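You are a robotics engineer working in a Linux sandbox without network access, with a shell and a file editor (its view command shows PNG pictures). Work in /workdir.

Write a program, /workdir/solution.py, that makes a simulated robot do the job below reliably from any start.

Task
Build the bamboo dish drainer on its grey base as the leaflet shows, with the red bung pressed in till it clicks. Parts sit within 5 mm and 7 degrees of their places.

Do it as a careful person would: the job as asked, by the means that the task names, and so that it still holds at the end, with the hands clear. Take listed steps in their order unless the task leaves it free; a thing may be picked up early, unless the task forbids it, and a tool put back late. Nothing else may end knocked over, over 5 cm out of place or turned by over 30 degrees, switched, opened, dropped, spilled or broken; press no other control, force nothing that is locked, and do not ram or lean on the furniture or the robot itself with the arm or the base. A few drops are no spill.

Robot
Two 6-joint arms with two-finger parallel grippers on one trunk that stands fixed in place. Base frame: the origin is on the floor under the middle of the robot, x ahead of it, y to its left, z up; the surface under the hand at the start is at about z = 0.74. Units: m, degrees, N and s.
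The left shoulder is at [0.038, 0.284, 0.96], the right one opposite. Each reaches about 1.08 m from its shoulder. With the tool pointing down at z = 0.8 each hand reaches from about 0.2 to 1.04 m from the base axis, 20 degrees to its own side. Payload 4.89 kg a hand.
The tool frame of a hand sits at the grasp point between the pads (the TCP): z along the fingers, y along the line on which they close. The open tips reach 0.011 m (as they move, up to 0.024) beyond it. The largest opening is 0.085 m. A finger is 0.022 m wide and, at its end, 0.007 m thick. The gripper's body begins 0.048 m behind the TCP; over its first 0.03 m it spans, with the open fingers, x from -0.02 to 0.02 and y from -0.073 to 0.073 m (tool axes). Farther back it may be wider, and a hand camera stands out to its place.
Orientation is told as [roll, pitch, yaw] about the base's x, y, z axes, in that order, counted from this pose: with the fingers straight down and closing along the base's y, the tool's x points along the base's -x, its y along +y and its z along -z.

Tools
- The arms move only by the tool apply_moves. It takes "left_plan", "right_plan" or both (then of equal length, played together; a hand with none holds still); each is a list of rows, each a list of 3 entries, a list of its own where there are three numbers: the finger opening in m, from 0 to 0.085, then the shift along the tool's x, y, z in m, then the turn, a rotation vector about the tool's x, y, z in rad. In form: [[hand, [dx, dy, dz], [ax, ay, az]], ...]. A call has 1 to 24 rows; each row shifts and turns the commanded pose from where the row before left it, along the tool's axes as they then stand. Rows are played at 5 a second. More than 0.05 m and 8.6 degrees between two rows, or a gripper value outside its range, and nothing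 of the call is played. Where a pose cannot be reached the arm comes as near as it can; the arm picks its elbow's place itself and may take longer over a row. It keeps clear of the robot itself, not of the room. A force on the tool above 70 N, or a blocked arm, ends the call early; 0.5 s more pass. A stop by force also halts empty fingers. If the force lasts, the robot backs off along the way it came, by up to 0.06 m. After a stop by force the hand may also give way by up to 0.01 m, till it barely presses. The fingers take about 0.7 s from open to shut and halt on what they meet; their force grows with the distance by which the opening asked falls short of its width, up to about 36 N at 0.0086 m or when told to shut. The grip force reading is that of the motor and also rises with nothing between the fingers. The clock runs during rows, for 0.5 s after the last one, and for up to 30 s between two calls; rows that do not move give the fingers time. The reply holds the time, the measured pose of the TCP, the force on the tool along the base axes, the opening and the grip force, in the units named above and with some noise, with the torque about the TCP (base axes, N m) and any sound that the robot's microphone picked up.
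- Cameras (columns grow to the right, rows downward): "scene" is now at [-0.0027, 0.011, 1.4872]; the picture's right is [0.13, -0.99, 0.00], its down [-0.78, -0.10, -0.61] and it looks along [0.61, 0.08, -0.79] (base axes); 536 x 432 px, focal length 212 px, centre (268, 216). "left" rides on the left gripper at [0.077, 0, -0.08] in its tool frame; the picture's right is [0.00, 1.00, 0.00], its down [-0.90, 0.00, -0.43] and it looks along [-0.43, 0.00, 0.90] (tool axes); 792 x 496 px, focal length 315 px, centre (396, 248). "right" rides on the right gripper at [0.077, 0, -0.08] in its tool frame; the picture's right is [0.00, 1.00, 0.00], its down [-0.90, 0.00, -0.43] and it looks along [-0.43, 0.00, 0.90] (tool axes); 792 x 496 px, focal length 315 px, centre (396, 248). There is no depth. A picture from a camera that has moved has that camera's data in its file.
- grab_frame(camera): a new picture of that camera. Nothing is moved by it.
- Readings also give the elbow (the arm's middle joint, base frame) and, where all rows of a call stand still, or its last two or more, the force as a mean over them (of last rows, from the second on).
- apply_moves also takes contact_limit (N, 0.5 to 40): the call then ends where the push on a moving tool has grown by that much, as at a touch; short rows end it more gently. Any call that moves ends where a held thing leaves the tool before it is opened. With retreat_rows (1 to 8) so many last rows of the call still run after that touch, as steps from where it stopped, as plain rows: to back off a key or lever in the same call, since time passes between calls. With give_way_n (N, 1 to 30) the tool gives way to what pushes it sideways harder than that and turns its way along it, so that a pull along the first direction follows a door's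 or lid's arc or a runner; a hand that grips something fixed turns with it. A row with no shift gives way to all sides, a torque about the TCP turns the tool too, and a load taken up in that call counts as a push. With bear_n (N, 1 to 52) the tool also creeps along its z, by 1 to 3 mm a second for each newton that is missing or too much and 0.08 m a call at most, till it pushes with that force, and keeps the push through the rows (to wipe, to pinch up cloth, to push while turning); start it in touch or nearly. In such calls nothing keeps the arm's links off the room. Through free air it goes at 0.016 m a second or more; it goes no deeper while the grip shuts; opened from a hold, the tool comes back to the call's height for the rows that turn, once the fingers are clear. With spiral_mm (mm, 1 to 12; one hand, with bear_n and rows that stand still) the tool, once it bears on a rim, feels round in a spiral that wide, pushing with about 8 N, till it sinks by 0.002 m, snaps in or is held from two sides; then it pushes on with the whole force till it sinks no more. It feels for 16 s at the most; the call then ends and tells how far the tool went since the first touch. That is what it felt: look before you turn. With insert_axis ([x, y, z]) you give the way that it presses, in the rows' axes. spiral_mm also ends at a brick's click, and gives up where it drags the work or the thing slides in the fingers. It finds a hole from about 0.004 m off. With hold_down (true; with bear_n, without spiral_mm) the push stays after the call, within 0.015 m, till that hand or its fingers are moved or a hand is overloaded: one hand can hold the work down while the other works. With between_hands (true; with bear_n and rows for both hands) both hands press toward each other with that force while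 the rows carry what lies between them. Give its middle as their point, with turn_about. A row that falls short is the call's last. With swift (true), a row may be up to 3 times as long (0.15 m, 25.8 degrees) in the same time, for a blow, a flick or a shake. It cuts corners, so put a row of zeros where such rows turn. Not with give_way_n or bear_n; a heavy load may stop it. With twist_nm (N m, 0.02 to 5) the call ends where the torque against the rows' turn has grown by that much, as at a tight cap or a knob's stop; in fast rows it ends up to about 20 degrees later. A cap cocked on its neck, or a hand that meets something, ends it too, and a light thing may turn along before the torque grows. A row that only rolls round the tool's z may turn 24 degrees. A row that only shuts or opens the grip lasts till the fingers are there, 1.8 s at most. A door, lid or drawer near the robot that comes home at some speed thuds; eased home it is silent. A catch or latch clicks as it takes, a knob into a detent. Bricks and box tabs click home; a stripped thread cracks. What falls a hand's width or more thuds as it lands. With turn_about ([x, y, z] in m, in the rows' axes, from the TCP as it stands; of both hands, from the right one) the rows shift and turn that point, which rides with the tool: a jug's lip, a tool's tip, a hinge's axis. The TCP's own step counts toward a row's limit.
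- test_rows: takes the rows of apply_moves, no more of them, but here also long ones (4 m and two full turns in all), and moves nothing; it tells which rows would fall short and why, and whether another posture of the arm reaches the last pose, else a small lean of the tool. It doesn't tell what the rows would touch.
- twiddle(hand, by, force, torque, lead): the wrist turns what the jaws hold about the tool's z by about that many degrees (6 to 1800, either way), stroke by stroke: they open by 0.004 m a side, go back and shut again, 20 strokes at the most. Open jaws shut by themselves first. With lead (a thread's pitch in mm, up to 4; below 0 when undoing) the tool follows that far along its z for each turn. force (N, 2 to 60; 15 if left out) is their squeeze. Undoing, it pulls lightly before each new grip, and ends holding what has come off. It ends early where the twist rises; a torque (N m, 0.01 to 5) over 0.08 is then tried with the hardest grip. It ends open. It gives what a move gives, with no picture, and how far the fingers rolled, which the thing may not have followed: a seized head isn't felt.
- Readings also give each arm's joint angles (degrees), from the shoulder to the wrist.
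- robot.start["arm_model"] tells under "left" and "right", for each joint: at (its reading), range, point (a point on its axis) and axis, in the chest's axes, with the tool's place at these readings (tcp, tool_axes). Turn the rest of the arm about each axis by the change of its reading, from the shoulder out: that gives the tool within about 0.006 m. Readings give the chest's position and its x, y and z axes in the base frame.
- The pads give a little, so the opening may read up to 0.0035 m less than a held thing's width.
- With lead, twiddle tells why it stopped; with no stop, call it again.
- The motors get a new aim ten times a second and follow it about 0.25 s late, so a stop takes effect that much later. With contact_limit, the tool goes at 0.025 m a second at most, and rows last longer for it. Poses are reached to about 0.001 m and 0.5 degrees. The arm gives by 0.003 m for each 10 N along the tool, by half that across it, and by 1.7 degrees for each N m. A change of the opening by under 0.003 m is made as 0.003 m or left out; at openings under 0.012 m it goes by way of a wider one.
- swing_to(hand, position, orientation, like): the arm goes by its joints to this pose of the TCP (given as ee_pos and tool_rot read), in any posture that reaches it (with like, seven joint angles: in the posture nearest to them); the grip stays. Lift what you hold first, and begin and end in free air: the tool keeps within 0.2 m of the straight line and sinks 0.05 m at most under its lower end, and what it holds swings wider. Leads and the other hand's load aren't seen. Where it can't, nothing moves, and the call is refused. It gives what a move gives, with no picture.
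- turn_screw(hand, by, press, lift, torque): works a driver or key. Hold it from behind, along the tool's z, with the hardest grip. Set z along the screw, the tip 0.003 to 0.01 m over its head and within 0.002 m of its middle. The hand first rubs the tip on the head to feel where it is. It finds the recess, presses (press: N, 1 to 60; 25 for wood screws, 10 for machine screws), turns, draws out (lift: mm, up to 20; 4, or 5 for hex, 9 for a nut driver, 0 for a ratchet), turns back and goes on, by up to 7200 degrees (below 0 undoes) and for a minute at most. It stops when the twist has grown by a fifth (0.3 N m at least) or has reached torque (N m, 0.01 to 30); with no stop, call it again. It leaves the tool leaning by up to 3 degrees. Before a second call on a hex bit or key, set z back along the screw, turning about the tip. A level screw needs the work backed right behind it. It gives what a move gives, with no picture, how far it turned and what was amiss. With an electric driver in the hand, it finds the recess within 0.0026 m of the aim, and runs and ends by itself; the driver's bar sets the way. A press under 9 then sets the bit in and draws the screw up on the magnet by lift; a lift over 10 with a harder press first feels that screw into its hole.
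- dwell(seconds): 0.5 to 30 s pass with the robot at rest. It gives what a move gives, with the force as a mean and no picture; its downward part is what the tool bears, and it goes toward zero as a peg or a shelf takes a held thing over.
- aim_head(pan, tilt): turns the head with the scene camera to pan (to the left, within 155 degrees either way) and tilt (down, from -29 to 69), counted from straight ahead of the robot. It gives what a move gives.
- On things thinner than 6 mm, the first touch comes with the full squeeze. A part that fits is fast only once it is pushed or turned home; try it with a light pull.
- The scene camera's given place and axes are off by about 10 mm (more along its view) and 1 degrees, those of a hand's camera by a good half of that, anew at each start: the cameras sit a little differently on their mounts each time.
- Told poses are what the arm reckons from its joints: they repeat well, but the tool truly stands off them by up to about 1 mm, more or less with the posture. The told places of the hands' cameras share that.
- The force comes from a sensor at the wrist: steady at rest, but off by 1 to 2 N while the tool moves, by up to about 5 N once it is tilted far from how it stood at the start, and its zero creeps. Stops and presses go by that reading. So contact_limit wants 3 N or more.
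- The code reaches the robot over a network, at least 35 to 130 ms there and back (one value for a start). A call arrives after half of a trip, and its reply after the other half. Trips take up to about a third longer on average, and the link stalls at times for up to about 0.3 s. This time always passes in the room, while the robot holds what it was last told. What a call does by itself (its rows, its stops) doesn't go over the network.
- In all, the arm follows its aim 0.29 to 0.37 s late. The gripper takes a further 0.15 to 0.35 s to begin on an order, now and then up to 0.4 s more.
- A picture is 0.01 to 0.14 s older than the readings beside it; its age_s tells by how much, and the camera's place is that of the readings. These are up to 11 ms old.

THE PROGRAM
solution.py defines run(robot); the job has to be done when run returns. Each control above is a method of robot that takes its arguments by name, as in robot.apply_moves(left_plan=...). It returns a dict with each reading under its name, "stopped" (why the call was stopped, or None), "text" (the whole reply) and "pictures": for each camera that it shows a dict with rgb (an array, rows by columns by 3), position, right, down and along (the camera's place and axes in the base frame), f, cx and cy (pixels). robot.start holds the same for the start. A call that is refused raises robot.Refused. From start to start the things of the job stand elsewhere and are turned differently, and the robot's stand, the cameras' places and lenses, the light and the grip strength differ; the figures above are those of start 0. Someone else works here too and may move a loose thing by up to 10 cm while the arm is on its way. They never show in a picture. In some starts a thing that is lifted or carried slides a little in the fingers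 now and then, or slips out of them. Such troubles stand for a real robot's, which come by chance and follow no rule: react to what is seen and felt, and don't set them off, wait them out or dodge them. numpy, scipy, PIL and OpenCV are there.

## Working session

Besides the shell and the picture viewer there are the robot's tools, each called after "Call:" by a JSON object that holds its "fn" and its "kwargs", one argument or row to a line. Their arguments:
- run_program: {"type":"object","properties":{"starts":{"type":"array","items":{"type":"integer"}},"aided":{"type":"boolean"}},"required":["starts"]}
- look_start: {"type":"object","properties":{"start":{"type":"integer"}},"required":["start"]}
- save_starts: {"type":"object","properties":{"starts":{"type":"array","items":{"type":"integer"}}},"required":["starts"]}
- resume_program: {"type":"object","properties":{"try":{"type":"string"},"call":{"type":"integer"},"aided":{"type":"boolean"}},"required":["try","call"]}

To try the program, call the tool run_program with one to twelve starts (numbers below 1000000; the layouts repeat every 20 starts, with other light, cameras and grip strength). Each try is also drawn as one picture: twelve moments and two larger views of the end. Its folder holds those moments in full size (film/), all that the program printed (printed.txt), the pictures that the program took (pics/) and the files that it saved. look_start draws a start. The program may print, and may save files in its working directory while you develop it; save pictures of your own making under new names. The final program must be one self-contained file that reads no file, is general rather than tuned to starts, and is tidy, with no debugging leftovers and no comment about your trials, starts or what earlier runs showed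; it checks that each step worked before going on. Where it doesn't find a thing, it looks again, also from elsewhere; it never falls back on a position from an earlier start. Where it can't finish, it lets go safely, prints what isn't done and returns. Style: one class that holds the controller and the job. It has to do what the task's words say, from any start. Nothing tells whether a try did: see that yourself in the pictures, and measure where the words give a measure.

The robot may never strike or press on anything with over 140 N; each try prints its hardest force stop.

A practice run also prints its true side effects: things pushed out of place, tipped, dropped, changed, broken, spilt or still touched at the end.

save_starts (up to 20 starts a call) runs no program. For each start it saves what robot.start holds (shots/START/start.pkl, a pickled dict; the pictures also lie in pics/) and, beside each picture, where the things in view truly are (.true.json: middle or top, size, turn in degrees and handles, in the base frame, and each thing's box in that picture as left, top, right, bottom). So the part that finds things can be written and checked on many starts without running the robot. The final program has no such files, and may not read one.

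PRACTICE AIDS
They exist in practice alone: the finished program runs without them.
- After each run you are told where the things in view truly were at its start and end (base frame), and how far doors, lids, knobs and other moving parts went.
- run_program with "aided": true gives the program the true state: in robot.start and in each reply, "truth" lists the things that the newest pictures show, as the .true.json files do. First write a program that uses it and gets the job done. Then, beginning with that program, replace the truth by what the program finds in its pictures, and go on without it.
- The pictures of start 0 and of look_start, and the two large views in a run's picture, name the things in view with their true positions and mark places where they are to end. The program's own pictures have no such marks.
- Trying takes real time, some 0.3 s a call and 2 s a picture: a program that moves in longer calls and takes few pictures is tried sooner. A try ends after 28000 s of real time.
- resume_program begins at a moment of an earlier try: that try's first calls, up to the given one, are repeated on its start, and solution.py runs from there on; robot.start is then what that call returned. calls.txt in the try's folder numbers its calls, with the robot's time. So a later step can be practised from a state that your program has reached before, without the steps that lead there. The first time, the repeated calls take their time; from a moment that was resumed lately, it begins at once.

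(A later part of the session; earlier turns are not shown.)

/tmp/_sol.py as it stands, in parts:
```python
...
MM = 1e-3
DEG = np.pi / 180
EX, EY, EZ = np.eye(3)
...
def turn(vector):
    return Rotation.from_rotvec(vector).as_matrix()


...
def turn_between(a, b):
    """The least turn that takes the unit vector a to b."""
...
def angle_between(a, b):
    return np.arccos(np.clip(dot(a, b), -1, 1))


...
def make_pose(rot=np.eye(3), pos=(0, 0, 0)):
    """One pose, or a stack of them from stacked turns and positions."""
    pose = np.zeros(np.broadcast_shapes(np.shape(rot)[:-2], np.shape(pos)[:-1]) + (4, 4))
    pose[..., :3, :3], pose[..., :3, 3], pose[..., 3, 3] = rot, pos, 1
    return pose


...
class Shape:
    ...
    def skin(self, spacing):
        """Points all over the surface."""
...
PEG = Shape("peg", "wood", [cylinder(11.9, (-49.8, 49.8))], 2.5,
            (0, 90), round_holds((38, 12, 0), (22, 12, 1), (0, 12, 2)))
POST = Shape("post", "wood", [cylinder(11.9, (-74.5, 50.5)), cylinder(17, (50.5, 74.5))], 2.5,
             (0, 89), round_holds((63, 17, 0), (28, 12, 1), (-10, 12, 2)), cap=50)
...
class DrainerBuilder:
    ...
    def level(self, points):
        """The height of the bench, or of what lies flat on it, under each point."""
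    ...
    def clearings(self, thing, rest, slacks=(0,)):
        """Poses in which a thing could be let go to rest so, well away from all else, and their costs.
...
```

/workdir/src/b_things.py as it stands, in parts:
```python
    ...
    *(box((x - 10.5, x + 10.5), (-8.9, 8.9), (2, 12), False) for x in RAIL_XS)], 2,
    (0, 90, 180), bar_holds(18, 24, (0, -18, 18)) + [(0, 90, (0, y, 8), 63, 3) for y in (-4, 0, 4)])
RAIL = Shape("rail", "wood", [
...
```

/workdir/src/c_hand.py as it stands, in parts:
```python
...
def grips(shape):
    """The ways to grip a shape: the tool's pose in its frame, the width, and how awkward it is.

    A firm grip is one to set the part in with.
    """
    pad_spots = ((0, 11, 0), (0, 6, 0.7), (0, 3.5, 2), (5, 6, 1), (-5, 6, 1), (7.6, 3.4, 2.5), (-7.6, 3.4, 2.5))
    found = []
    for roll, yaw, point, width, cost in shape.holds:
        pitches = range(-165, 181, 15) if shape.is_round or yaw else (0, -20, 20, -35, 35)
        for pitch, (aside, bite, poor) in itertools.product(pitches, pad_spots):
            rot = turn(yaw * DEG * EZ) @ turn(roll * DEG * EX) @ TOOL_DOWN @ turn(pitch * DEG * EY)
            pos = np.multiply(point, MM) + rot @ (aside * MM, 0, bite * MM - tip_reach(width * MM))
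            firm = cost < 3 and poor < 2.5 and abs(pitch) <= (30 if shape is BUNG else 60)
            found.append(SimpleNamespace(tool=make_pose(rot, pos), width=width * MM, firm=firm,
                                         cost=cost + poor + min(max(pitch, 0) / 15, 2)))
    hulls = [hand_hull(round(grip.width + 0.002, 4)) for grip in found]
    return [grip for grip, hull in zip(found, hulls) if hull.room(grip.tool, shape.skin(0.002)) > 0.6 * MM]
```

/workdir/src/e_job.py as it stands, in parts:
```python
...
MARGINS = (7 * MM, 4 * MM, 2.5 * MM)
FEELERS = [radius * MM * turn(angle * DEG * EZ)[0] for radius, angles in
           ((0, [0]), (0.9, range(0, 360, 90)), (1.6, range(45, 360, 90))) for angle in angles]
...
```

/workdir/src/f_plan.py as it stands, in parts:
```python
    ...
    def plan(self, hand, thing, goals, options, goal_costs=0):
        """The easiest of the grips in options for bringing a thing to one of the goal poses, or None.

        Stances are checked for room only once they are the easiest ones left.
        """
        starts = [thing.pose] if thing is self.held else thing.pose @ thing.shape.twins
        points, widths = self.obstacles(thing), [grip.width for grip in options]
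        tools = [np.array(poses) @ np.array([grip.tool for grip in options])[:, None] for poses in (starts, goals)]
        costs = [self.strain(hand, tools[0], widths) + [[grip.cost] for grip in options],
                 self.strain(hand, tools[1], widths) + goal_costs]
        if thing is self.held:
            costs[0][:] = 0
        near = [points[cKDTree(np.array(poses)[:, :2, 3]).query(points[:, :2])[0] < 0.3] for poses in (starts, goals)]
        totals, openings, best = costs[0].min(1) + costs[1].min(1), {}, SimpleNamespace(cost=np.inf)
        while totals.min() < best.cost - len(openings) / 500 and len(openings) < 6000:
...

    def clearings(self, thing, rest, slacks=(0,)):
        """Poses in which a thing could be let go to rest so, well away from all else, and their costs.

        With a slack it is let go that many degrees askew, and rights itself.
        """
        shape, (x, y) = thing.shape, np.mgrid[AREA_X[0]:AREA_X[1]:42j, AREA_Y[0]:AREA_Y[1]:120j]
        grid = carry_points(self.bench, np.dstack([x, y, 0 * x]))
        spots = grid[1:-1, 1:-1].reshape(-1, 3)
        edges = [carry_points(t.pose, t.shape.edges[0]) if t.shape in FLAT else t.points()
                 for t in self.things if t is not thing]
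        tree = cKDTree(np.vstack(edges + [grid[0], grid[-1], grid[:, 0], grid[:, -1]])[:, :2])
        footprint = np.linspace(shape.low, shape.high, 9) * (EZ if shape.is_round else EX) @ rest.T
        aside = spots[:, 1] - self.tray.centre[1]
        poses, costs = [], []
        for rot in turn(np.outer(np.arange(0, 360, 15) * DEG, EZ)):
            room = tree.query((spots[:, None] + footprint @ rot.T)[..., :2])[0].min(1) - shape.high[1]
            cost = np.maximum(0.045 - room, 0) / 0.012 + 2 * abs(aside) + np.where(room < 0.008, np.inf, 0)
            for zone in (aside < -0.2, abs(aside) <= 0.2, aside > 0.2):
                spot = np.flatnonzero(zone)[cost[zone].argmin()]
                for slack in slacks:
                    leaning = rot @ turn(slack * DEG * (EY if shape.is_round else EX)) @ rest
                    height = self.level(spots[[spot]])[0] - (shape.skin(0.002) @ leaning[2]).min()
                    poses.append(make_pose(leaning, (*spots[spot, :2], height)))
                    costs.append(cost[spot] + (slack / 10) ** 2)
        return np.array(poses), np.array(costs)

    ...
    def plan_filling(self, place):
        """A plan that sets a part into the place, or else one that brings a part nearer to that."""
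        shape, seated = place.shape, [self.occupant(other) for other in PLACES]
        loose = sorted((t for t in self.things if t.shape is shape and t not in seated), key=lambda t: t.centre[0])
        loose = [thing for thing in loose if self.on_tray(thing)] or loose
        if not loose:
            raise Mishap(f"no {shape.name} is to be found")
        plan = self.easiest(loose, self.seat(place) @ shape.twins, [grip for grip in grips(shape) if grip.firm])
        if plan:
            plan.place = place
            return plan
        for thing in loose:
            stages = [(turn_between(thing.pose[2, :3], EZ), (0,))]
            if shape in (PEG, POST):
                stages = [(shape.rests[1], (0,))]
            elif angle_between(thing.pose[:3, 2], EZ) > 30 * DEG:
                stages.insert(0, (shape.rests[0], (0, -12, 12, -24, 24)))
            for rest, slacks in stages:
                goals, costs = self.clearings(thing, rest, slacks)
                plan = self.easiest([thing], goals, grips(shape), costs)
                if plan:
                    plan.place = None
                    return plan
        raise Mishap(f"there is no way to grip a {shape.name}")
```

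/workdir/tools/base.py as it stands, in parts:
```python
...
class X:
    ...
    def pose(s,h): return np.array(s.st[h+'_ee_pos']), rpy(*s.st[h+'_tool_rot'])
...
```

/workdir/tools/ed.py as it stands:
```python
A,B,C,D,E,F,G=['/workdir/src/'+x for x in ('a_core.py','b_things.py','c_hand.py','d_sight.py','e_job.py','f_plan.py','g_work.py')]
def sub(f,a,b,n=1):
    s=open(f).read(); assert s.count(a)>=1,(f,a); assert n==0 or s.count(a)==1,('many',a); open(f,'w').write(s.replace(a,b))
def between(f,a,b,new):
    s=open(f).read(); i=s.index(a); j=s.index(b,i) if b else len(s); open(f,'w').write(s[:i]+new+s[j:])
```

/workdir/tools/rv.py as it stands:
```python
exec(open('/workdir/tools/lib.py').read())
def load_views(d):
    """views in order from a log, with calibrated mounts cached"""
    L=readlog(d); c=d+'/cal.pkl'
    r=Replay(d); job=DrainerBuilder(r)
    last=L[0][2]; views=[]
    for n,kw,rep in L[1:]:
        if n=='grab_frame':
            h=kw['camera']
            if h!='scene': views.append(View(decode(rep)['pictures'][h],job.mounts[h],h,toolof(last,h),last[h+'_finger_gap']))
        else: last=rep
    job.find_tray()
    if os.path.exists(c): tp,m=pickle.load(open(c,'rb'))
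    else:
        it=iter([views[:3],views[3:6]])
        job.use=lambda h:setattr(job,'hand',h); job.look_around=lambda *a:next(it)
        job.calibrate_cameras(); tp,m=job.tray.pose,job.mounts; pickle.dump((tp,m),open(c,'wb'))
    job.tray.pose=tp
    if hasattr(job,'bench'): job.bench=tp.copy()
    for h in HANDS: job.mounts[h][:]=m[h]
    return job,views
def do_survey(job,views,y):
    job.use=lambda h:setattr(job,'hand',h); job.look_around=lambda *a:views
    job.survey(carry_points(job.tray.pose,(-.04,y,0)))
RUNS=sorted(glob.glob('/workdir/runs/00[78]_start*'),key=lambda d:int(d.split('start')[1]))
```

```bash
cd /workdir && python3 - <<'EOF'
exec(open('/workdir/tools/ed.py').read())
sub(C,'''    pad_spots = ((0, 11, 0), (0, 6, 0.7), (0, 3.5, 2), (5, 6, 1), (-5, 6, 1), (7.6, 3.4, 2.5), (-7.6, 3.4, 2.5))
''','''    pad_spots = [(0, 11, 0), (0, 6, 0.7), (0, 3.5, 2)]
    pad_spots += [(s * aside, *rest) for aside, *rest in ((5, 6, 1), (3.5, 4, 1.8), (7.6, 3.4, 2.5)) for s in (-1, 1)]
''')
sub(B,'[(0, 90, (0, y, 8), 63, 3) for y in (-4, 0, 4)]','[(0, 90, (0, y, 8.5), 63, 3) for y in (-5, 0, 5)]')
sub(F,'''    def clearings(self, thing, rest, slacks=(0,)):
        """Poses in which a thing could be let go to rest so, well away from all else, and their costs.

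        With a slack it is let go that many degrees askew, and rights itself.
        """''','''    def clearings(self, thing, rest, slacks=SLACKS[:1]):
        """Poses in which a thing could be let go to rest so, well away from all else, and their costs.

        With a slack it is let go some degrees askew or some mm high, and rights itself.
        """''')
sub(F,'''                for slack in slacks:
                    leaning = rot @ turn(slack * DEG * (EY if shape.is_round else EX)) @ rest
                    height = self.level(spots[[spot]])[0] - (shape.skin(0.002) @ leaning[2]).min()
                    poses.append(make_pose(leaning, (*spots[spot, :2], height)))
                    costs.append(cost[spot] + (slack / 10) ** 2)''','''                for tilt, drop in slacks:
                    leaning = rot @ turn(tilt * DEG * (EY if shape.is_round else EX)) @ rest
                    height = self.level(spots[[spot]])[0] - (shape.skin(0.002) @ leaning[2]).min() + drop * MM
                    poses.append(make_pose(leaning, (*spots[spot, :2], height)))
                    costs.append(cost[spot] + (abs(tilt) / 10 + drop / 4) ** 2)''')
sub(F,'''            stages = [(turn_between(thing.pose[2, :3], EZ), (0,))]
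            if shape in (PEG, POST):
                stages = [(shape.rests[1], (0,))]
            elif angle_between(thing.pose[:3, 2], EZ) > 30 * DEG:
                stages.insert(0, (shape.rests[0], (0, -12, 12, -24, 24)))''','''            stages = [(turn_between(thing.pose[2, :3], EZ), SLACKS[:2])]
            if shape in (PEG, POST):
                stages = [(shape.rests[1], SLACKS[:2])]
            elif angle_between(thing.pose[:3, 2], EZ) > 30 * DEG:
                stages.insert(0, (shape.rests[0], SLACKS))''')
sub(G,', (0, -12, 12, -24, 24))',', SLACKS)')
sub(E,'FEELERS =','SLACKS = ((0, 0), (0, 4), (-12, 0), (12, 0), (-12, 4), (12, 4), (-24, 1.5), (24, 1.5))\nFEELERS =')
sub(F,'''        starts = [thing.pose] if thing is self.held else thing.pose @ thing.shape.twins
''','''        if thing.shape.is_round and thing is not self.held:
            thing.pose = thing.pose @ make_pose(turn(np.arctan2(thing.pose[2, 1], thing.pose[2, 0]) * EZ))
        starts = [thing.pose] if thing is self.held else thing.pose @ thing.shape.twins
''')
EOF
export OMP_NUM_THREADS=1 OPENBLAS_NUM_THREADS=1;  (python3 tools/t_plan.py 0 3 7 > /tmp/o0 & sleep 1; python3 tools/t_plan.py 12 17 > /tmp/o1; wait); cat /tmp/o0 /tmp/o1 | sed 's/array//g'
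```

```text
start 0
  bung        STAGE left  c20.7 w26 gc4.8 open [40, 40] | lean 53 roll -122 span 0.67 | lean 48 roll    8 span 0.25 1.9s (([-175.73,    4.95,   13.52]), ([ 0.2 , -0.05,  0.98]))
  bung        set   right c2.2 w13 gc0.7 open [27, 27] | lean  0 roll    3 span 0.55 | lean  0 roll    5 span 0.54 0.3s 
  foot 1      set   left  c1.0 w18 gc0.0 open [32, 32] | lean  0 roll  -14 span 0.41 | lean  0 roll    4 span 0.48 3.1s 
  far rail    set   left  c0.1 w20 gc0.0 open [34, 34] | lean  0 roll  -25 span 0.44 | lean  0 roll  -77 span 0.56 2.9s 
  far peg 1   set   right c1.6 w12 gc0.0 open [26, 26] | lean 15 roll    2 span 0.42 | lean 15 roll    8 span 0.72 0.5s 
  cup         set   right c0.0 w56 gc0.0 open [70, 70] | lean  0 roll   -6 span 0.40 | lean  0 roll    7 span 0.62 3.1s 
start 3
  bung        set   right c2.2 w13 gc0.7 open [27, 27] | lean  0 roll   -5 span 0.39 | lean  0 roll   -6 span 0.51 0.3s 
  foot 2      STAGE left  c3.8 w63 gc3.7 open [77, 77] | lean  0 roll   68 span 0.42 | lean  0 roll   29 span 0.42 2.5s (([-175.74,   -4.83,   12.  ]), ([-0., -0.,  1.]))
  far peg 1   set   right c1.6 w12 gc0.0 open [26, 26] | lean 15 roll   -7 span 0.41 | lean 15 roll   -5 span 0.69 0.0s 
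start 7
  bung        STAGE left  c24.5 w26 gc7.0 open [40, 40] | lean 22 roll  -57 span 0.60 | lean 66 roll  -12 span 0.71 2.4s (([-175.74,   -4.77,   12.12]), ([-0.11,  0.39,  0.91]))
  bung        set   right c2.2 w13 gc0.7 open [27, 27] | lean  0 roll   -7 span 0.43 | lean  0 roll   -3 span 0.44 0.3s 
  near rail   set   left  c4.4 w20 gc1.0 open [34, 34] | lean 20 roll  -26 span 0.30 | lean 20 roll  -71 span 0.45 0.1s 
start 12
there is no way to grip a bung
start 17
  bung        set   right c2.3 w13 gc0.7 open [27, 27] | lean  0 roll  -45 span 0.47 | lean  0 roll  -52 span 0.63 0.4s 
  foot 1      set   left  c1.0 w18 gc0.0 open [32, 32] | lean  0 roll  -12 span 0.51 | lean  0 roll    3 span 0.58 3.1s 
  foot 2      STAGE left  c8.1 w24 gc2.5 open [38, 38] | lean  0 roll  151 span 0.53 | lean  0 roll  -69 span 0.49 2.7s (([-175.74,   -4.87,    9.42]), ([-1.  ,  0.01, -0.  ]))
  foot 2      STAGE left  c14.4 w63 gc7.5 open [77, 77] | lean 15 roll   22 span 0.40 | lean 63 roll    6 span 0.73 1.7s (([-175.74,   -4.87,   13.59]), ([-0.21,  0.  ,  0.98]))
  far rail    set   left  c1.1 w20 gc0.0 open [34, 34] | lean  0 roll  -16 span 0.53 | lean  0 roll  -79 span 0.66 2.8s 
  far peg 1   set   left  c2.2 w12 gc0.0 open [26, 26] | lean 15 roll   -3 span 0.77 | lean 15 roll    5 span 0.58 0.6s 
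  far peg 4   set   right c1.8 w12 gc0.0 open [26, 26] | lean 15 roll    1 span 0.49 | lean 15 roll   32 span 0.74 0.1s 
  cup         set   right c0.4 w56 gc0.0 open [70, 70] | lean 17 roll   -4 span 0.32 | lean  0 roll   -5 span 0.70 2.9s 
```

```bash
cd /workdir; ls; wc -l src/*.py tools/*.py; cat tools/mk.sh; cat src/a_core.py
```

```text
pics
runs
shots
solution.py
src
start0
tools
v
   256 src/a_core.py
    83 src/b_things.py
   148 src/c_hand.py
   268 src/d_sight.py
   338 src/e_job.py
   149 src/f_plan.py
   164 src/g_work.py
   419 tools/a_core_old.py
    44 tools/ba.py
    45 tools/ba2.py
    43 tools/base.py
    18 tools/cams.py
    18 tools/d1.py
    53 tools/d2.py
    76 tools/dims.py
     5 tools/ed.py
    67 tools/exp1.py
    54 tools/lib.py
     6 tools/m1.py
    13 tools/m2.py
    10 tools/m3.py
    11 tools/m4.py
    24 tools/meas.py
     7 tools/pk2png.py
    25 tools/rv.py
    22 tools/sheet.py
    22 tools/t_plan.py
    24 tools/t_survey.py
    18 tools/z_dev.py
     7 tools/z_survey.py
  2437 total
#!/bin/bash
cd /workdir; cat src/[a-y]_*.py "$@" > solution.py; python3 -c "import ast;ast.parse(open('solution.py').read())"; wc -l solution.py
"""Builds the bamboo dish drainer: bung, feet, rails, pegs, posts and cup, in the leaflet's order.

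The hand cameras are calibrated on the tray and on their own fingers. Parts are found by colour,
fitted edge by edge to models, gripped where a height map leaves room, and set in by touch.
Shapes are given in mm; all else is in m and rad. Poses are 4 x 4 matrices.
"""
import functools
import itertools
from types import SimpleNamespace

import cv2
import numpy as np
from scipy.spatial import cKDTree
from scipy.spatial.transform import Rotation

MM = 1e-3
DEG = np.pi / 180
EX, EY, EZ = np.eye(3)
CORNERS = np.array(list(itertools.product((-1.0, 1.0), repeat=3)))
HANDS = ("left", "right")
TOOL_DOWN = np.diag([-1.0, 1.0, -1.0])
FULL_OPEN = 0.085
BENCH_HEIGHT = 0.74
AMPLE_ROOM = 0.02
RANDOM = np.random.default_rng(0)


# ---------------------------------------------------------------- geometry

def unit(v):
    return v / (np.linalg.norm(v, axis=-1, keepdims=True) + 1e-12)


def dot(a, b):
    return np.einsum("...i,...i", a, b)


def turn(vector):
    return Rotation.from_rotvec(vector).as_matrix()


def turn_vector(rot):
    return Rotation.from_matrix(rot).as_rotvec()


def turn_between(a, b):
    """The least turn that takes the unit vector a to b."""
    axis = np.cross(a, b)
    sine = np.linalg.norm(axis)
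    if sine < 1e-9:
        axis = np.cross(a, EX if abs(a[0]) < 0.9 else EY)
    return turn(unit(axis) * np.arctan2(sine, a @ b))


def angle_between(a, b):
    return np.arccos(np.clip(dot(a, b), -1, 1))


def wrap(angle):
    return (angle + np.pi) % (2 * np.pi) - np.pi


def make_pose(rot=np.eye(3), pos=(0, 0, 0)):
    """One pose, or a stack of them from stacked turns and positions."""
    pose = np.zeros(np.broadcast_shapes(np.shape(rot)[:-2], np.shape(pos)[:-1]) + (4, 4))
    pose[..., :3, :3], pose[..., :3, 3], pose[..., 3, 3] = rot, pos, 1
    return pose


def invert(pose):
    return make_pose(pose[:3, :3].T, -pose[:3, :3].T @ pose[:3, 3])


def carry_points(pose, points):
    offset = pose[:3, 3] if pose.ndim == 2 else pose[:, None, :3, 3]
    return np.asarray(points) @ pose[..., :3, :3].swapaxes(-1, -2) + offset


def shifted(pose, offset):
    return make_pose(pose[..., :3, :3], pose[..., :3, 3] + offset)


def twist_pose(twist):
    return make_pose(turn(twist[3:]), twist[:3])


def pose_offset(pose, origin):
    return np.r_[pose[:3, 3] - origin[:3, 3], turn_vector(pose[:3, :3] @ origin[:3, :3].T)]


def heading(pose):
    return np.arctan2(pose[1, 0], pose[0, 0])


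def midpoints(half, spacing):
    count = max(1, round(2 * half / spacing))
    return ((np.arange(count) + 0.5) / count * 2 - 1) * half


def box(x, y, z, adds=True):
    """A box over the ranges x, y and z, added to a shape or cut from it."""
    low, high = np.array([x, y, z], float).T * MM
    return adds, False, (low + high) / 2, (high - low) / 2


def cylinder(diameter, z, at=(0, 0), adds=True):
    """An upright cylinder over the range z, added to a shape or cut from it."""
    r = diameter / 2
    return (adds, True) + box((at[0] - r, at[0] + r), (at[1] - r, at[1] + r), z)[2:]


class Shape:
    """A solid of boxes and cylinders, with the points of its edges and of its skin."""

    def __init__(self, name, colour, solids, spacing, rolls=(0,), holds=(), cap=np.inf):
        """It can rest turned about its x axis by each of rolls (degrees), the first being upright.

        Each of holds is a roll and a yaw that face the hand, the point to grip, the width there and a cost.
        Above the height cap it is white.
        """
        self.name, self.colour, self.solids, self.spacing, self.holds = name, colour, solids, spacing * MM, holds
        self.cap = cap * MM
        self.rests = [turn(roll * DEG * EX) for roll in rolls]
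        self.is_round = solids[0][1]
        self.twins = make_pose(turn(np.outer(np.arange(0, 360, 15 if self.is_round else 180) * DEG, EZ)))
        if len(solids) == 1 and self.is_round:
            self.twins = np.vstack([self.twins, self.twins @ make_pose(turn(np.pi * EX))])
        self.bounds = [(centre, half) for adds, _, centre, half in solids if adds]
        self.low = np.min([centre - half for centre, half in self.bounds], 0)
        self.high = np.max([centre + half for centre, half in self.bounds], 0)
        self.edges = self._find_edges()
        self._skins = {}

    def contains(self, points, grow=0.0):
        inside = np.zeros(points.shape[:-1], bool)
        for adds, is_round, centre, half in self.solids:
            q = np.abs(points - centre)
            size = half + (grow if adds else -grow)
            if is_round:
                within = q[..., 0] ** 2 + q[..., 1] ** 2 < size[0] ** 2
            else:
                within = (q[..., 0] < size[0]) & (q[..., 1] < size[1])
            within &= q[..., 2] < size[2]
            inside = inside | within if adds else inside & ~within
        return inside

    def _find_edges(self):
        """Edge points, the ways into the two faces that meet there, and whether it is a ridge."""
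        found = []
        for adds, is_round, centre, half in self.solids:
            if is_round:
                angles = midpoints(np.pi, min(self.spacing / half[0], 0.2))
                radial = np.outer(np.cos(angles), EX) + np.outer(np.sin(angles), EY)
                for end in (-1, 1):
                    found.append((centre + radial * half[0] + end * half[2] * EZ, radial, EZ, not adds))
                continue
            for k, s, t in itertools.product(range(3), (-1, 1), (-1, 1)):
                along, a, b = np.roll(np.eye(3), -k, axis=0)
                steps = midpoints(half[k], self.spacing)
                found.append((centre + (s * a + t * b) * half + np.outer(steps, along), a, b, False))
        points = np.vstack([f[0] for f in found])
        a, b = (np.vstack([np.broadcast_to(f[k], f[0].shape) for f in found]) for k in (1, 2))
        bore = np.concatenate([np.full(len(f[0]), f[3]) for f in found])
        signs = np.array([(1, 1), (1, -1), (-1, 1), (-1, -1)])
        filled = np.stack([self.contains(points + 0.1 * MM * (s * a + t * b)) for s, t in signs], 1)
        ridge = filled.sum(1) == 1
        keep = ridge | ((filled.sum(1) == 3) & ~(bore & (self.colour == "wood")))
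        odd = signs[np.where(ridge, filled.argmax(1), filled.argmin(1))]
        return points[keep], (a * odd[:, :1])[keep], (b * odd[:, 1:])[keep], ridge[keep], bore[keep]

    def skin(self, spacing):
        """Points all over the surface."""
        if spacing not in self._skins:
            found = []
            for _, is_round, centre, half in self.solids:
                grids = [np.linspace(-h, h, int(2 * h / spacing) + 2) for h in half]
                for k in (2,) if is_round else range(3):
                    axes = [g[[0, -1]] if i == k else g for i, g in enumerate(grids)]
                    face = np.stack(np.meshgrid(*axes), -1).reshape(-1, 3)
                    found.append(centre + (face[np.hypot(*face[:, :2].T) < half[0]] if is_round else face))
                if is_round:
                    angle, z = np.meshgrid(midpoints(np.pi, min(spacing / half[0], 0.8)), grids[2])
                    wall = np.stack([np.cos(angle) * half[0], np.sin(angle) * half[0], z], -1)
                    found.append(centre + wall.reshape(-1, 3))
            points = np.vstack(found)
            around = self.contains(points[:, None] + 1e-5 * CORNERS)
            self._skins[spacing] = points[around.any(1) & ~around.all(1)]
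        return self._skins[spacing]

    def boxes(self, pose):
        return [(pose @ make_pose(pos=centre), half) for centre, half in self.bounds]

    def aligned(self, target, pose):
        """The target pose, turned within the shape's symmetry to be as like the other pose as can be."""
        twins = target @ self.twins
        nearest = twins[np.einsum("nij,ij->n", twins[:, :3, :3], pose[:3, :3]).argmax()]
        if not self.is_round:
            return nearest
        return make_pose(turn_between(pose[:3, 2], nearest[:3, 2]) @ pose[:3, :3], nearest[:3, 3])

    def probes(self, rest):
        """Points inside it and just beside it when it rests so, and the height of its origin then."""
        points = self.skin(0.004) @ rest.T
        low, high = points.min(0), points.max(0)
        margin = 0.008 + 0.04 * (high - low).min(where=(True, True, False), initial=1)
        cloud = RANDOM.uniform(low - margin * (EX + EY), high + margin * (EX + EY), (6000, 3)) @ rest
        near = [np.any([(abs(cloud - centre) < half + grow).all(1) for centre, half in self.bounds], 0)
                for grow in (-MM, 0.4 * margin, margin)]
        white = cloud[:, 2] > self.cap
        return cloud[near[0] & ~white][:60], cloud[near[2] & (white | ~near[1])][:80], -low[2]

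    def outline(self, eye, up):
        """The edges seen from eye: points, directions, the side with more of a cue, and that cue.

        The cue is 0 for none, 1 for brightness and 2 for a warm colour. Level faces are taken to
        be brighter than upright ones.
        """
        points, a, b, ridge, bore = self.edges
        sight = unit(eye - points)
        outward = np.where(ridge, -1.0, 1.0)[:, None]
        normal_a, normal_b = outward * b, outward * a
        sees_a, sees_b = dot(normal_a, sight) > 0.02, dot(normal_b, sight) > 0.02
        crease = (dot(normal_a, sight) > 0.15) & (dot(normal_b, sight) > 0.15)
        contour = ridge & (sees_a != sees_b)
        lit_a, lit_b = normal_a @ up, normal_b @ up
        inward = np.where(sees_a[:, None], a, b)
        side = np.where(crease[:, None], np.where((lit_a > lit_b)[:, None], a, b), inward)
        cue = np.where(crease, abs(lit_a - lit_b) > 0.5, 0)
        if self.colour in ("red", "wood"):
            cue = np.where(contour, np.where(bore, 1, 2), cue)
        elif self.colour == "grey":
            upright = np.where(sees_a, lit_a, lit_b) < 0.5
            side = np.where((contour & upright)[:, None], -side, side)
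            contour &= upright | (bore & (dot(a, sight) > 0))
            cue = np.where(contour, 1, cue)
        else:
            cue = 0 * cue
        keep = crease | contour
        found = [(points[keep], np.cross(a, b)[keep], side[keep], cue[keep])]
        for adds, is_round, centre, half in self.solids:
            distance = np.hypot(*(eye - centre)[:2])
            if not (adds and is_round) or distance < 1.5 * half[0]:
                continue
            for sign in (-1, 1):
                angle = np.arctan2(*(eye - centre)[1::-1]) + sign * np.arccos(half[0] / distance)
                radial = np.array([np.cos(angle), np.sin(angle), 0])
                line = centre + radial * half[0] + np.outer(midpoints(half[2], self.spacing), EZ)
                line = line[self.contains(line - 0.1 * MM * radial) & ~self.contains(line + 0.1 * MM * radial)]
                ones = np.ones((len(line), 1))
                cue = {"grey": 1, "steel": 0}.get(self.colour, 2)
                found.append((line, ones * EZ, ones * radial * (1 if cue == 1 else -1), np.full(len(line), cue)))
        points, along, side, cue = (np.concatenate(column) for column in zip(*found))
        steps = 0.8 * MM * 1.35 ** np.arange(17)
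        rays = points[:, None] + unit(eye - points)[:, None] * steps[:, None]
        seen = ~self.contains(rays, -0.1 * MM).any(1) & (points[:, 2] < self.cap + 8 * MM)
        return points[seen], along[seen], side[seen], np.where(points[:, 2] < self.cap, cue, 0)[seen]
```

```bash
cd /workdir; cat src/b_things.py src/c_hand.py
```

```text
# ---------------------------------------------------------------- the things on the bench

FOOT_YS, RAIL_XS, RAIL_Y = (140, -70), (42, -42), 35
HOLES = (80, 48, 16, -16, -48, -80)
RING, SOCKET = (29.8, -130.7), (-49.9, -132.8)


def bar_holds(width, height, offsets):
    """Grips just under each long face of a bar, at these distances from its middle."""
    faces = ((0, (0, height / 2 - 4), width), (180, (0, 4 - height / 2), width),
             (90, (4 - width / 2, 0), height), (-90, (width / 2 - 4, 0), height))
    return [(roll, 0, (x, *point), across, abs(x) / 25) for roll, point, across in faces for x in offsets]


def round_holds(*spots):
    """Grips across the axis of a round shape, each at a height, with the width there and a cost."""
    return [(0, 0, (0, 0, z), width, cost) for z, width, cost in spots]


TRAY = Shape("base", "grey", [
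    box((-90.5, 90.5), (-174, 174), (0, 15.5)), box((-85, 85), (-170, 170), (6, 15.5), False),
    *(box(sorted((s * 59.2, s * 76.7)), sorted((y + t * 10, y + t * 13.2)), (6, 14))
      for y in FOOT_YS for s in (-1, 1) for t in (-1, 1)),
    cylinder(63.6, (6, 15.4), RING), cylinder(57.6, (6, 15.4), RING, False),
    cylinder(25.4, (6, 14.5), SOCKET), cylinder(18.5, (6, 14.5), SOCKET, False)], 2.5)
MAT = Shape("mat", "green", [box((-137, 137), (-114.5, 114.5), (0, 7.5))], 4)
RACK = Shape("rack", "green", [
    box((-137, 137), (-114.5, 114.5), (0, 7.5)),
    *(box((x - 13, x + 13), (-94.5, 94.5), (7.5, 23.5)) for x in (10, 58, 106))], 4)
BUNG = Shape("bung", "red", [cylinder(16.4, (-8, 0)), cylinder(25.6, (0, 3)), cylinder(12, (3, 17.4))], 1.2,
             (0, 65, 113, 180), round_holds((10.5, 13, 0), (1.5, 25.6, 3)))
FOOT = Shape("foot", "wood", [
    box((-83.7, 83.7), (-8.9, 8.9), (-12, 12)),
    *(box((x - 10.5, x + 10.5), (-8.9, 8.9), (2, 12), False) for x in RAIL_XS)], 2,
    (0, 90, 180), bar_holds(18, 24, (0, -18, 18)) + [(0, 90, (0, y, 8.5), 63, 3) for y in (-5, 0, 5)])
RAIL = Shape("rail", "wood", [
    box((-124.6, 124.6), (-10, 10), (-13, 13)),
    *(box((y - RAIL_Y - 9.5, y - RAIL_Y + 9.5), (-10, 10), (-13, -4), False) for y in FOOT_YS),
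    *(cylinder(12.8, (-3, 13), (x, 0), False) for x in HOLES)], 2,
    (0, 90, 180), bar_holds(20, 26, (0, -32, 32, -75, 75)))
PEG = Shape("peg", "wood", [cylinder(11.9, (-49.8, 49.8))], 2.5,
            (0, 90), round_holds((38, 12, 0), (22, 12, 1), (0, 12, 2)))
POST = Shape("post", "wood", [cylinder(11.9, (-74.5, 50.5)), cylinder(17, (50.5, 74.5))], 2.5,
             (0, 89), round_holds((63, 17, 0), (28, 12, 1), (-10, 12, 2)), cap=50)
CUP = Shape("cup", "steel", [cylinder(55.5, (-47.5, 47.5)), cylinder(53.5, (-45.5, 47.5), adds=False)], 2.5,
            (0, 90), round_holds((36, 55.5, 0), (10, 55.5, 1), (-36, 55.5, 3)))
STOCK = {TRAY: 1, RACK: 1, MAT: 1, RAIL: 2, FOOT: 2, POST: 2, PEG: 10, CUP: 1, BUNG: 1}
FLAT = {TRAY: 6 * MM, RACK: 8.5 * MM, MAT: 8 * MM}
JOINTS = {RAIL: (FOOT, np.outer(RAIL_XS, EX) * MM), PEG: (RAIL, np.outer(HOLES, EX) * MM)}
JOINTS[POST] = JOINTS[PEG]


def freedom(shape):
    """How readily a resting shape shifts and turns, along and about x, y and z."""
    tilt = 0.01 if shape in FLAT else 4 if shape.is_round else 1
    return np.array([1, 1, min(tilt, 1), tilt, tilt, 1])


def make_place(name, shape, pos, depth, yaw=0):
    """Where a part belongs in the tray's frame, and how deep it sinks in there."""
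    return SimpleNamespace(name=name, shape=shape, depth=depth * MM,
                           pose=make_pose(turn(yaw * DEG * EZ), np.multiply(pos, MM)))


SIDES = tuple(zip(("far", "near"), RAIL_XS))
PLACES = [
    make_place("bung", BUNG, (*SOCKET, 14.5), 8),
    *(make_place(f"foot {k + 1}", FOOT, (0, y, 18), 9.5) for k, y in enumerate(FOOT_YS)),
    *(make_place(f"{side} rail", RAIL, (x, RAIL_Y, 23), 11, 90) for side, x in SIDES),
    *(make_place(f"{side} peg {k + 1}", PEG, (x, RAIL_Y + y, 69.8), 16)
      for side, x in SIDES for k, y in enumerate(HOLES[:-1])),
    *(make_place(f"{side} post", POST, (x, RAIL_Y + HOLES[-1], 94.5), 16) for side, x in SIDES),
    make_place("cup", CUP, (*RING, 53.5), 9.5)]

# The work keeps to this stretch of the bench (tray's frame); the leaflet, a wall and other things stand around it.
AREA_X, AREA_Y = (-0.235, 0.17), (-0.6, 0.6)
ARM_LIMIT = 0.549
FENCE = np.vstack([
    [(AREA_X[1] + 0.3 * z, y, z) for y in np.arange(-0.32, 0.3, 0.01) for z in np.arange(0, 0.29, 0.01)],
    [(x, y * 1.025, z) for x in np.arange(-0.3, 0.4, 0.015) for y, top in zip(AREA_Y, (0.3, 0.5))
     for z in np.arange(0, top, 0.015)]])


# ---------------------------------------------------------------- hands and arms

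class PadShape:
    """The edges of the two finger pads that stand out in the picture of their own camera."""

    def __init__(self, gap):
        tip, found = tip_reach(gap), []
        for sign in (-1, 1):
            inner, grey, outer = (sign * (gap / 2 + d * MM) for d in (0, 1.38, 6.53))
            near, top = 11 * MM, tip - 37.5 * MM
            for start, end, bright, count in (
                    ((-near, inner, top + 2 * MM), (-near, inner, tip - 5 * MM), -sign * EY, 24),
                    ((-7 * MM, inner, tip), (7 * MM, inner, tip), EZ, 16),
                    ((near, grey, top + 2 * MM), (near, grey, tip - 6 * MM), sign * EY, 24),
                    ((near, outer, top + 4 * MM), (near, outer, tip - 12 * MM), -sign * EY, 18),
                    ((near, grey + sign * MM, top), (near, outer - sign * MM, top), EZ, 8)):
                line = np.linspace(start, end, count)
                ones = np.ones((count, 1))
                found.append((line, ones * unit(line[1] - line[0]), ones * bright, np.ones(count, int)))
        self.lines = tuple(np.concatenate(column) for column in zip(*found))

    def outline(self, eye, up):
        return self.lines


def tip_reach(gap):
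    """How far the finger tips reach beyond the TCP at this opening."""
    return np.sqrt(0.0575 ** 2 - (gap / 2 - 0.0057) ** 2) - 0.033


def hand_boxes(gap):
    """The gripper with its camera as (pose, half size) boxes in the tool frame."""
    tip, half = tip_reach(gap) / MM, gap / 2 / MM
    swing = np.arcsin((half - 5.7) / 57.5) - np.arcsin(37 / 57.5)
    elbow = np.array([30.6, -83.7]) + turn(-swing * EZ)[:2, :2] @ (32.5, -6.0)
    boxes = []

    def add(x, y, z):
        boxes.append((make_pose(pos=box(x, y, z)[2]), abs(box(x, y, z)[3])))

    def link(start, end, width, thickness, sign):
        start, end = (np.array([0, sign * p[0], p[1]]) * MM for p in (start, end))
        size = np.array([width, thickness, np.linalg.norm(end - start) / MM + thickness]) * MM / 2
        way = end - start
        boxes.append((make_pose(turn(np.arctan2(-way[1], way[2]) * EX), (start + end) / 2), size))

    for sign in (-1, 1):
        add((-11, 11), sign * np.array([half, half + 7.5]), (tip - 37.5, tip))
        add((-8, 8), sign * np.array([half + 7.5, half + 13.2]), (tip - 42, tip - 6.5))
        knuckle, heel = (half + 7.5, tip - 44), (half + 25.5, tip - 51)
        link(knuckle, (13.2, -80), 39, 12, sign)
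        link(knuckle, heel, 27, 11, sign)
        link(heel, elbow, 28, 12, sign)
        link(elbow, (30.6, -83.7), 14, 14, sign)
    add((-16, 16), (-27, 27), (-75, -48))
    add((-20, 20), (-42, 42), (-100, -70))
    for a, b in ((38, 16), (29, 29), (16, 38)):
        add((-a, a), (-b, b), (-200, -97))
    add((-57, -30), (-18, 18), (-132, -83))
    add((36, 68), (-8, 8), (-130, -102))
    add((61, 99), (-18, 18), (-121, -82))
    return boxes


class Hull:
    """Boxes in the tool frame, for telling how much room there is around them."""

    def __init__(self, boxes):
        self.poses, self.halves = np.array([b[0] for b in boxes]), np.array([b[1] for b in boxes])
        self.corners = np.vstack([carry_points(pose, CORNERS * half) for pose, half in boxes])
        self.low, self.high = self.corners.min(0) - AMPLE_ROOM, self.corners.max(0) + AMPLE_ROOM

    def room(self, tool, points):
        local = carry_points(invert(tool), points)
        local = local[((local > self.low) & (local < self.high)).all(1)]
        beyond = abs((local - self.poses[:, None, :3, 3]) @ self.poses[:, :3, :3]) - self.halves[:, None]
        return np.sqrt(np.square(np.maximum(beyond, 0)).sum(2).min(initial=AMPLE_ROOM ** 2))


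@functools.lru_cache(maxsize=None)
def hand_hull(gap):
    return Hull(hand_boxes(gap))


def arm_posture(hand, tools):
    """For tool poses: the arm's span, bearing and wrist roll, whether it is possible, and balls that cover it."""
    side = 1 if hand == "left" else -1
    shoulder = np.array([0.06, 0.42 * side, 0.96])
    x, z = tools[..., :3, 0], tools[..., :3, 2]
    wrist = tools[..., :3, 3] - 0.2422 * z
    dx, dy, _ = np.moveaxis(wrist - shoulder, -1, 0)
    bearing = np.arctan2(dy, dx) + side * np.arcsin(np.minimum(0.134 / np.hypot(dx, dy), 1))
    across = np.stack([-np.sin(bearing), np.cos(bearing), 0 * bearing], -1)
    outward = unit(np.cross(z, across))
    bend = wrist - 0.1 * outward
    hinge = bend + 0.127 * side * across
    span = np.linalg.norm(hinge - shoulder, axis=-1)
    roll = np.arctan2(dot(np.cross(outward, x), z), -dot(outward, x))
    fold = np.arccos(np.clip((span ** 2 + 0.392 ** 2 - 0.425 ** 2) / (2 * 0.392 * span), -1, 1))[..., None]
    back = unit(shoulder - hinge)
    forearm = np.cos(fold) * back + np.sin(fold) * np.cross(across, back)
    balls = np.stack([wrist, bend, *(hinge + length * forearm for length in (0, 0.08, 0.16, 0.392))], -2)
    possible = (span > 0.2) & (span < 0.805) & (abs(roll) < 168 * DEG) & (abs(dot(z, across)) < 0.93)
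    return SimpleNamespace(span=span, bearing=bearing, roll=roll, possible=possible, balls=balls)


def sweep(hand, start, end):
    """Poses from start to end that lean and roll evenly, the way round that the wrist can go."""
    leans, yaws = [], []
    for tool in (start, end):
        lean = turn_between(-EZ, tool[:3, 2])
        posture = arm_posture(hand, tool)
        near = posture.bearing + posture.roll
        leans.append(turn_vector(lean))
        yaws.append(near + wrap(heading(lean.T @ tool[:3, :3] @ TOOL_DOWN) - near))
    way = end[:3, 3] - start[:3, 3]
    count = max(np.linalg.norm(way) / 0.04, (np.linalg.norm(leans[1] - leans[0]) + abs(yaws[1] - yaws[0])) / 0.13)
    shares = np.linspace(0, 1, int(count) + 2)[:, None]
    rots = turn(leans[0] + shares * (leans[1] - leans[0])) @ turn((yaws[0] + shares * (yaws[1] - yaws[0])) * EZ)
    return make_pose(rots @ TOOL_DOWN, start[:3, 3] + shares * way)


def way_out(tool):
    """The most upward direction in which the fingers slide along what is between them."""
    return unit(EZ - tool[:3, 1] * tool[2, 1])


@functools.lru_cache(maxsize=None)
def grips(shape):
    """The ways to grip a shape: the tool's pose in its frame, the width, and how awkward it is.

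    A firm grip is one to set the part in with.
    """
    pad_spots = [(0, 11, 0), (0, 6, 0.7), (0, 3.5, 2)]
    pad_spots += [(s * aside, *rest) for aside, *rest in ((5, 6, 1), (3.5, 4, 1.8), (7.6, 3.4, 2.5)) for s in (-1, 1)]
    found = []
    for roll, yaw, point, width, cost in shape.holds:
        pitches = range(-165, 181, 15) if shape.is_round or yaw else (0, -20, 20, -35, 35)
        for pitch, (aside, bite, poor) in itertools.product(pitches, pad_spots):
            rot = turn(yaw * DEG * EZ) @ turn(roll * DEG * EX) @ TOOL_DOWN @ turn(pitch * DEG * EY)
            pos = np.multiply(point, MM) + rot @ (aside * MM, 0, bite * MM - tip_reach(width * MM))
            firm = cost < 3 and poor < 2.5 and abs(pitch) <= (30 if shape is BUNG else 60)
            found.append(SimpleNamespace(tool=make_pose(rot, pos), width=width * MM, firm=firm,
                                         cost=cost + poor + min(max(pitch, 0) / 15, 2)))
    hulls = [hand_hull(round(grip.width + 0.002, 4)) for grip in found]
    return [grip for grip, hull in zip(found, hulls) if hull.room(grip.tool, shape.skin(0.002)) > 0.6 * MM]
```

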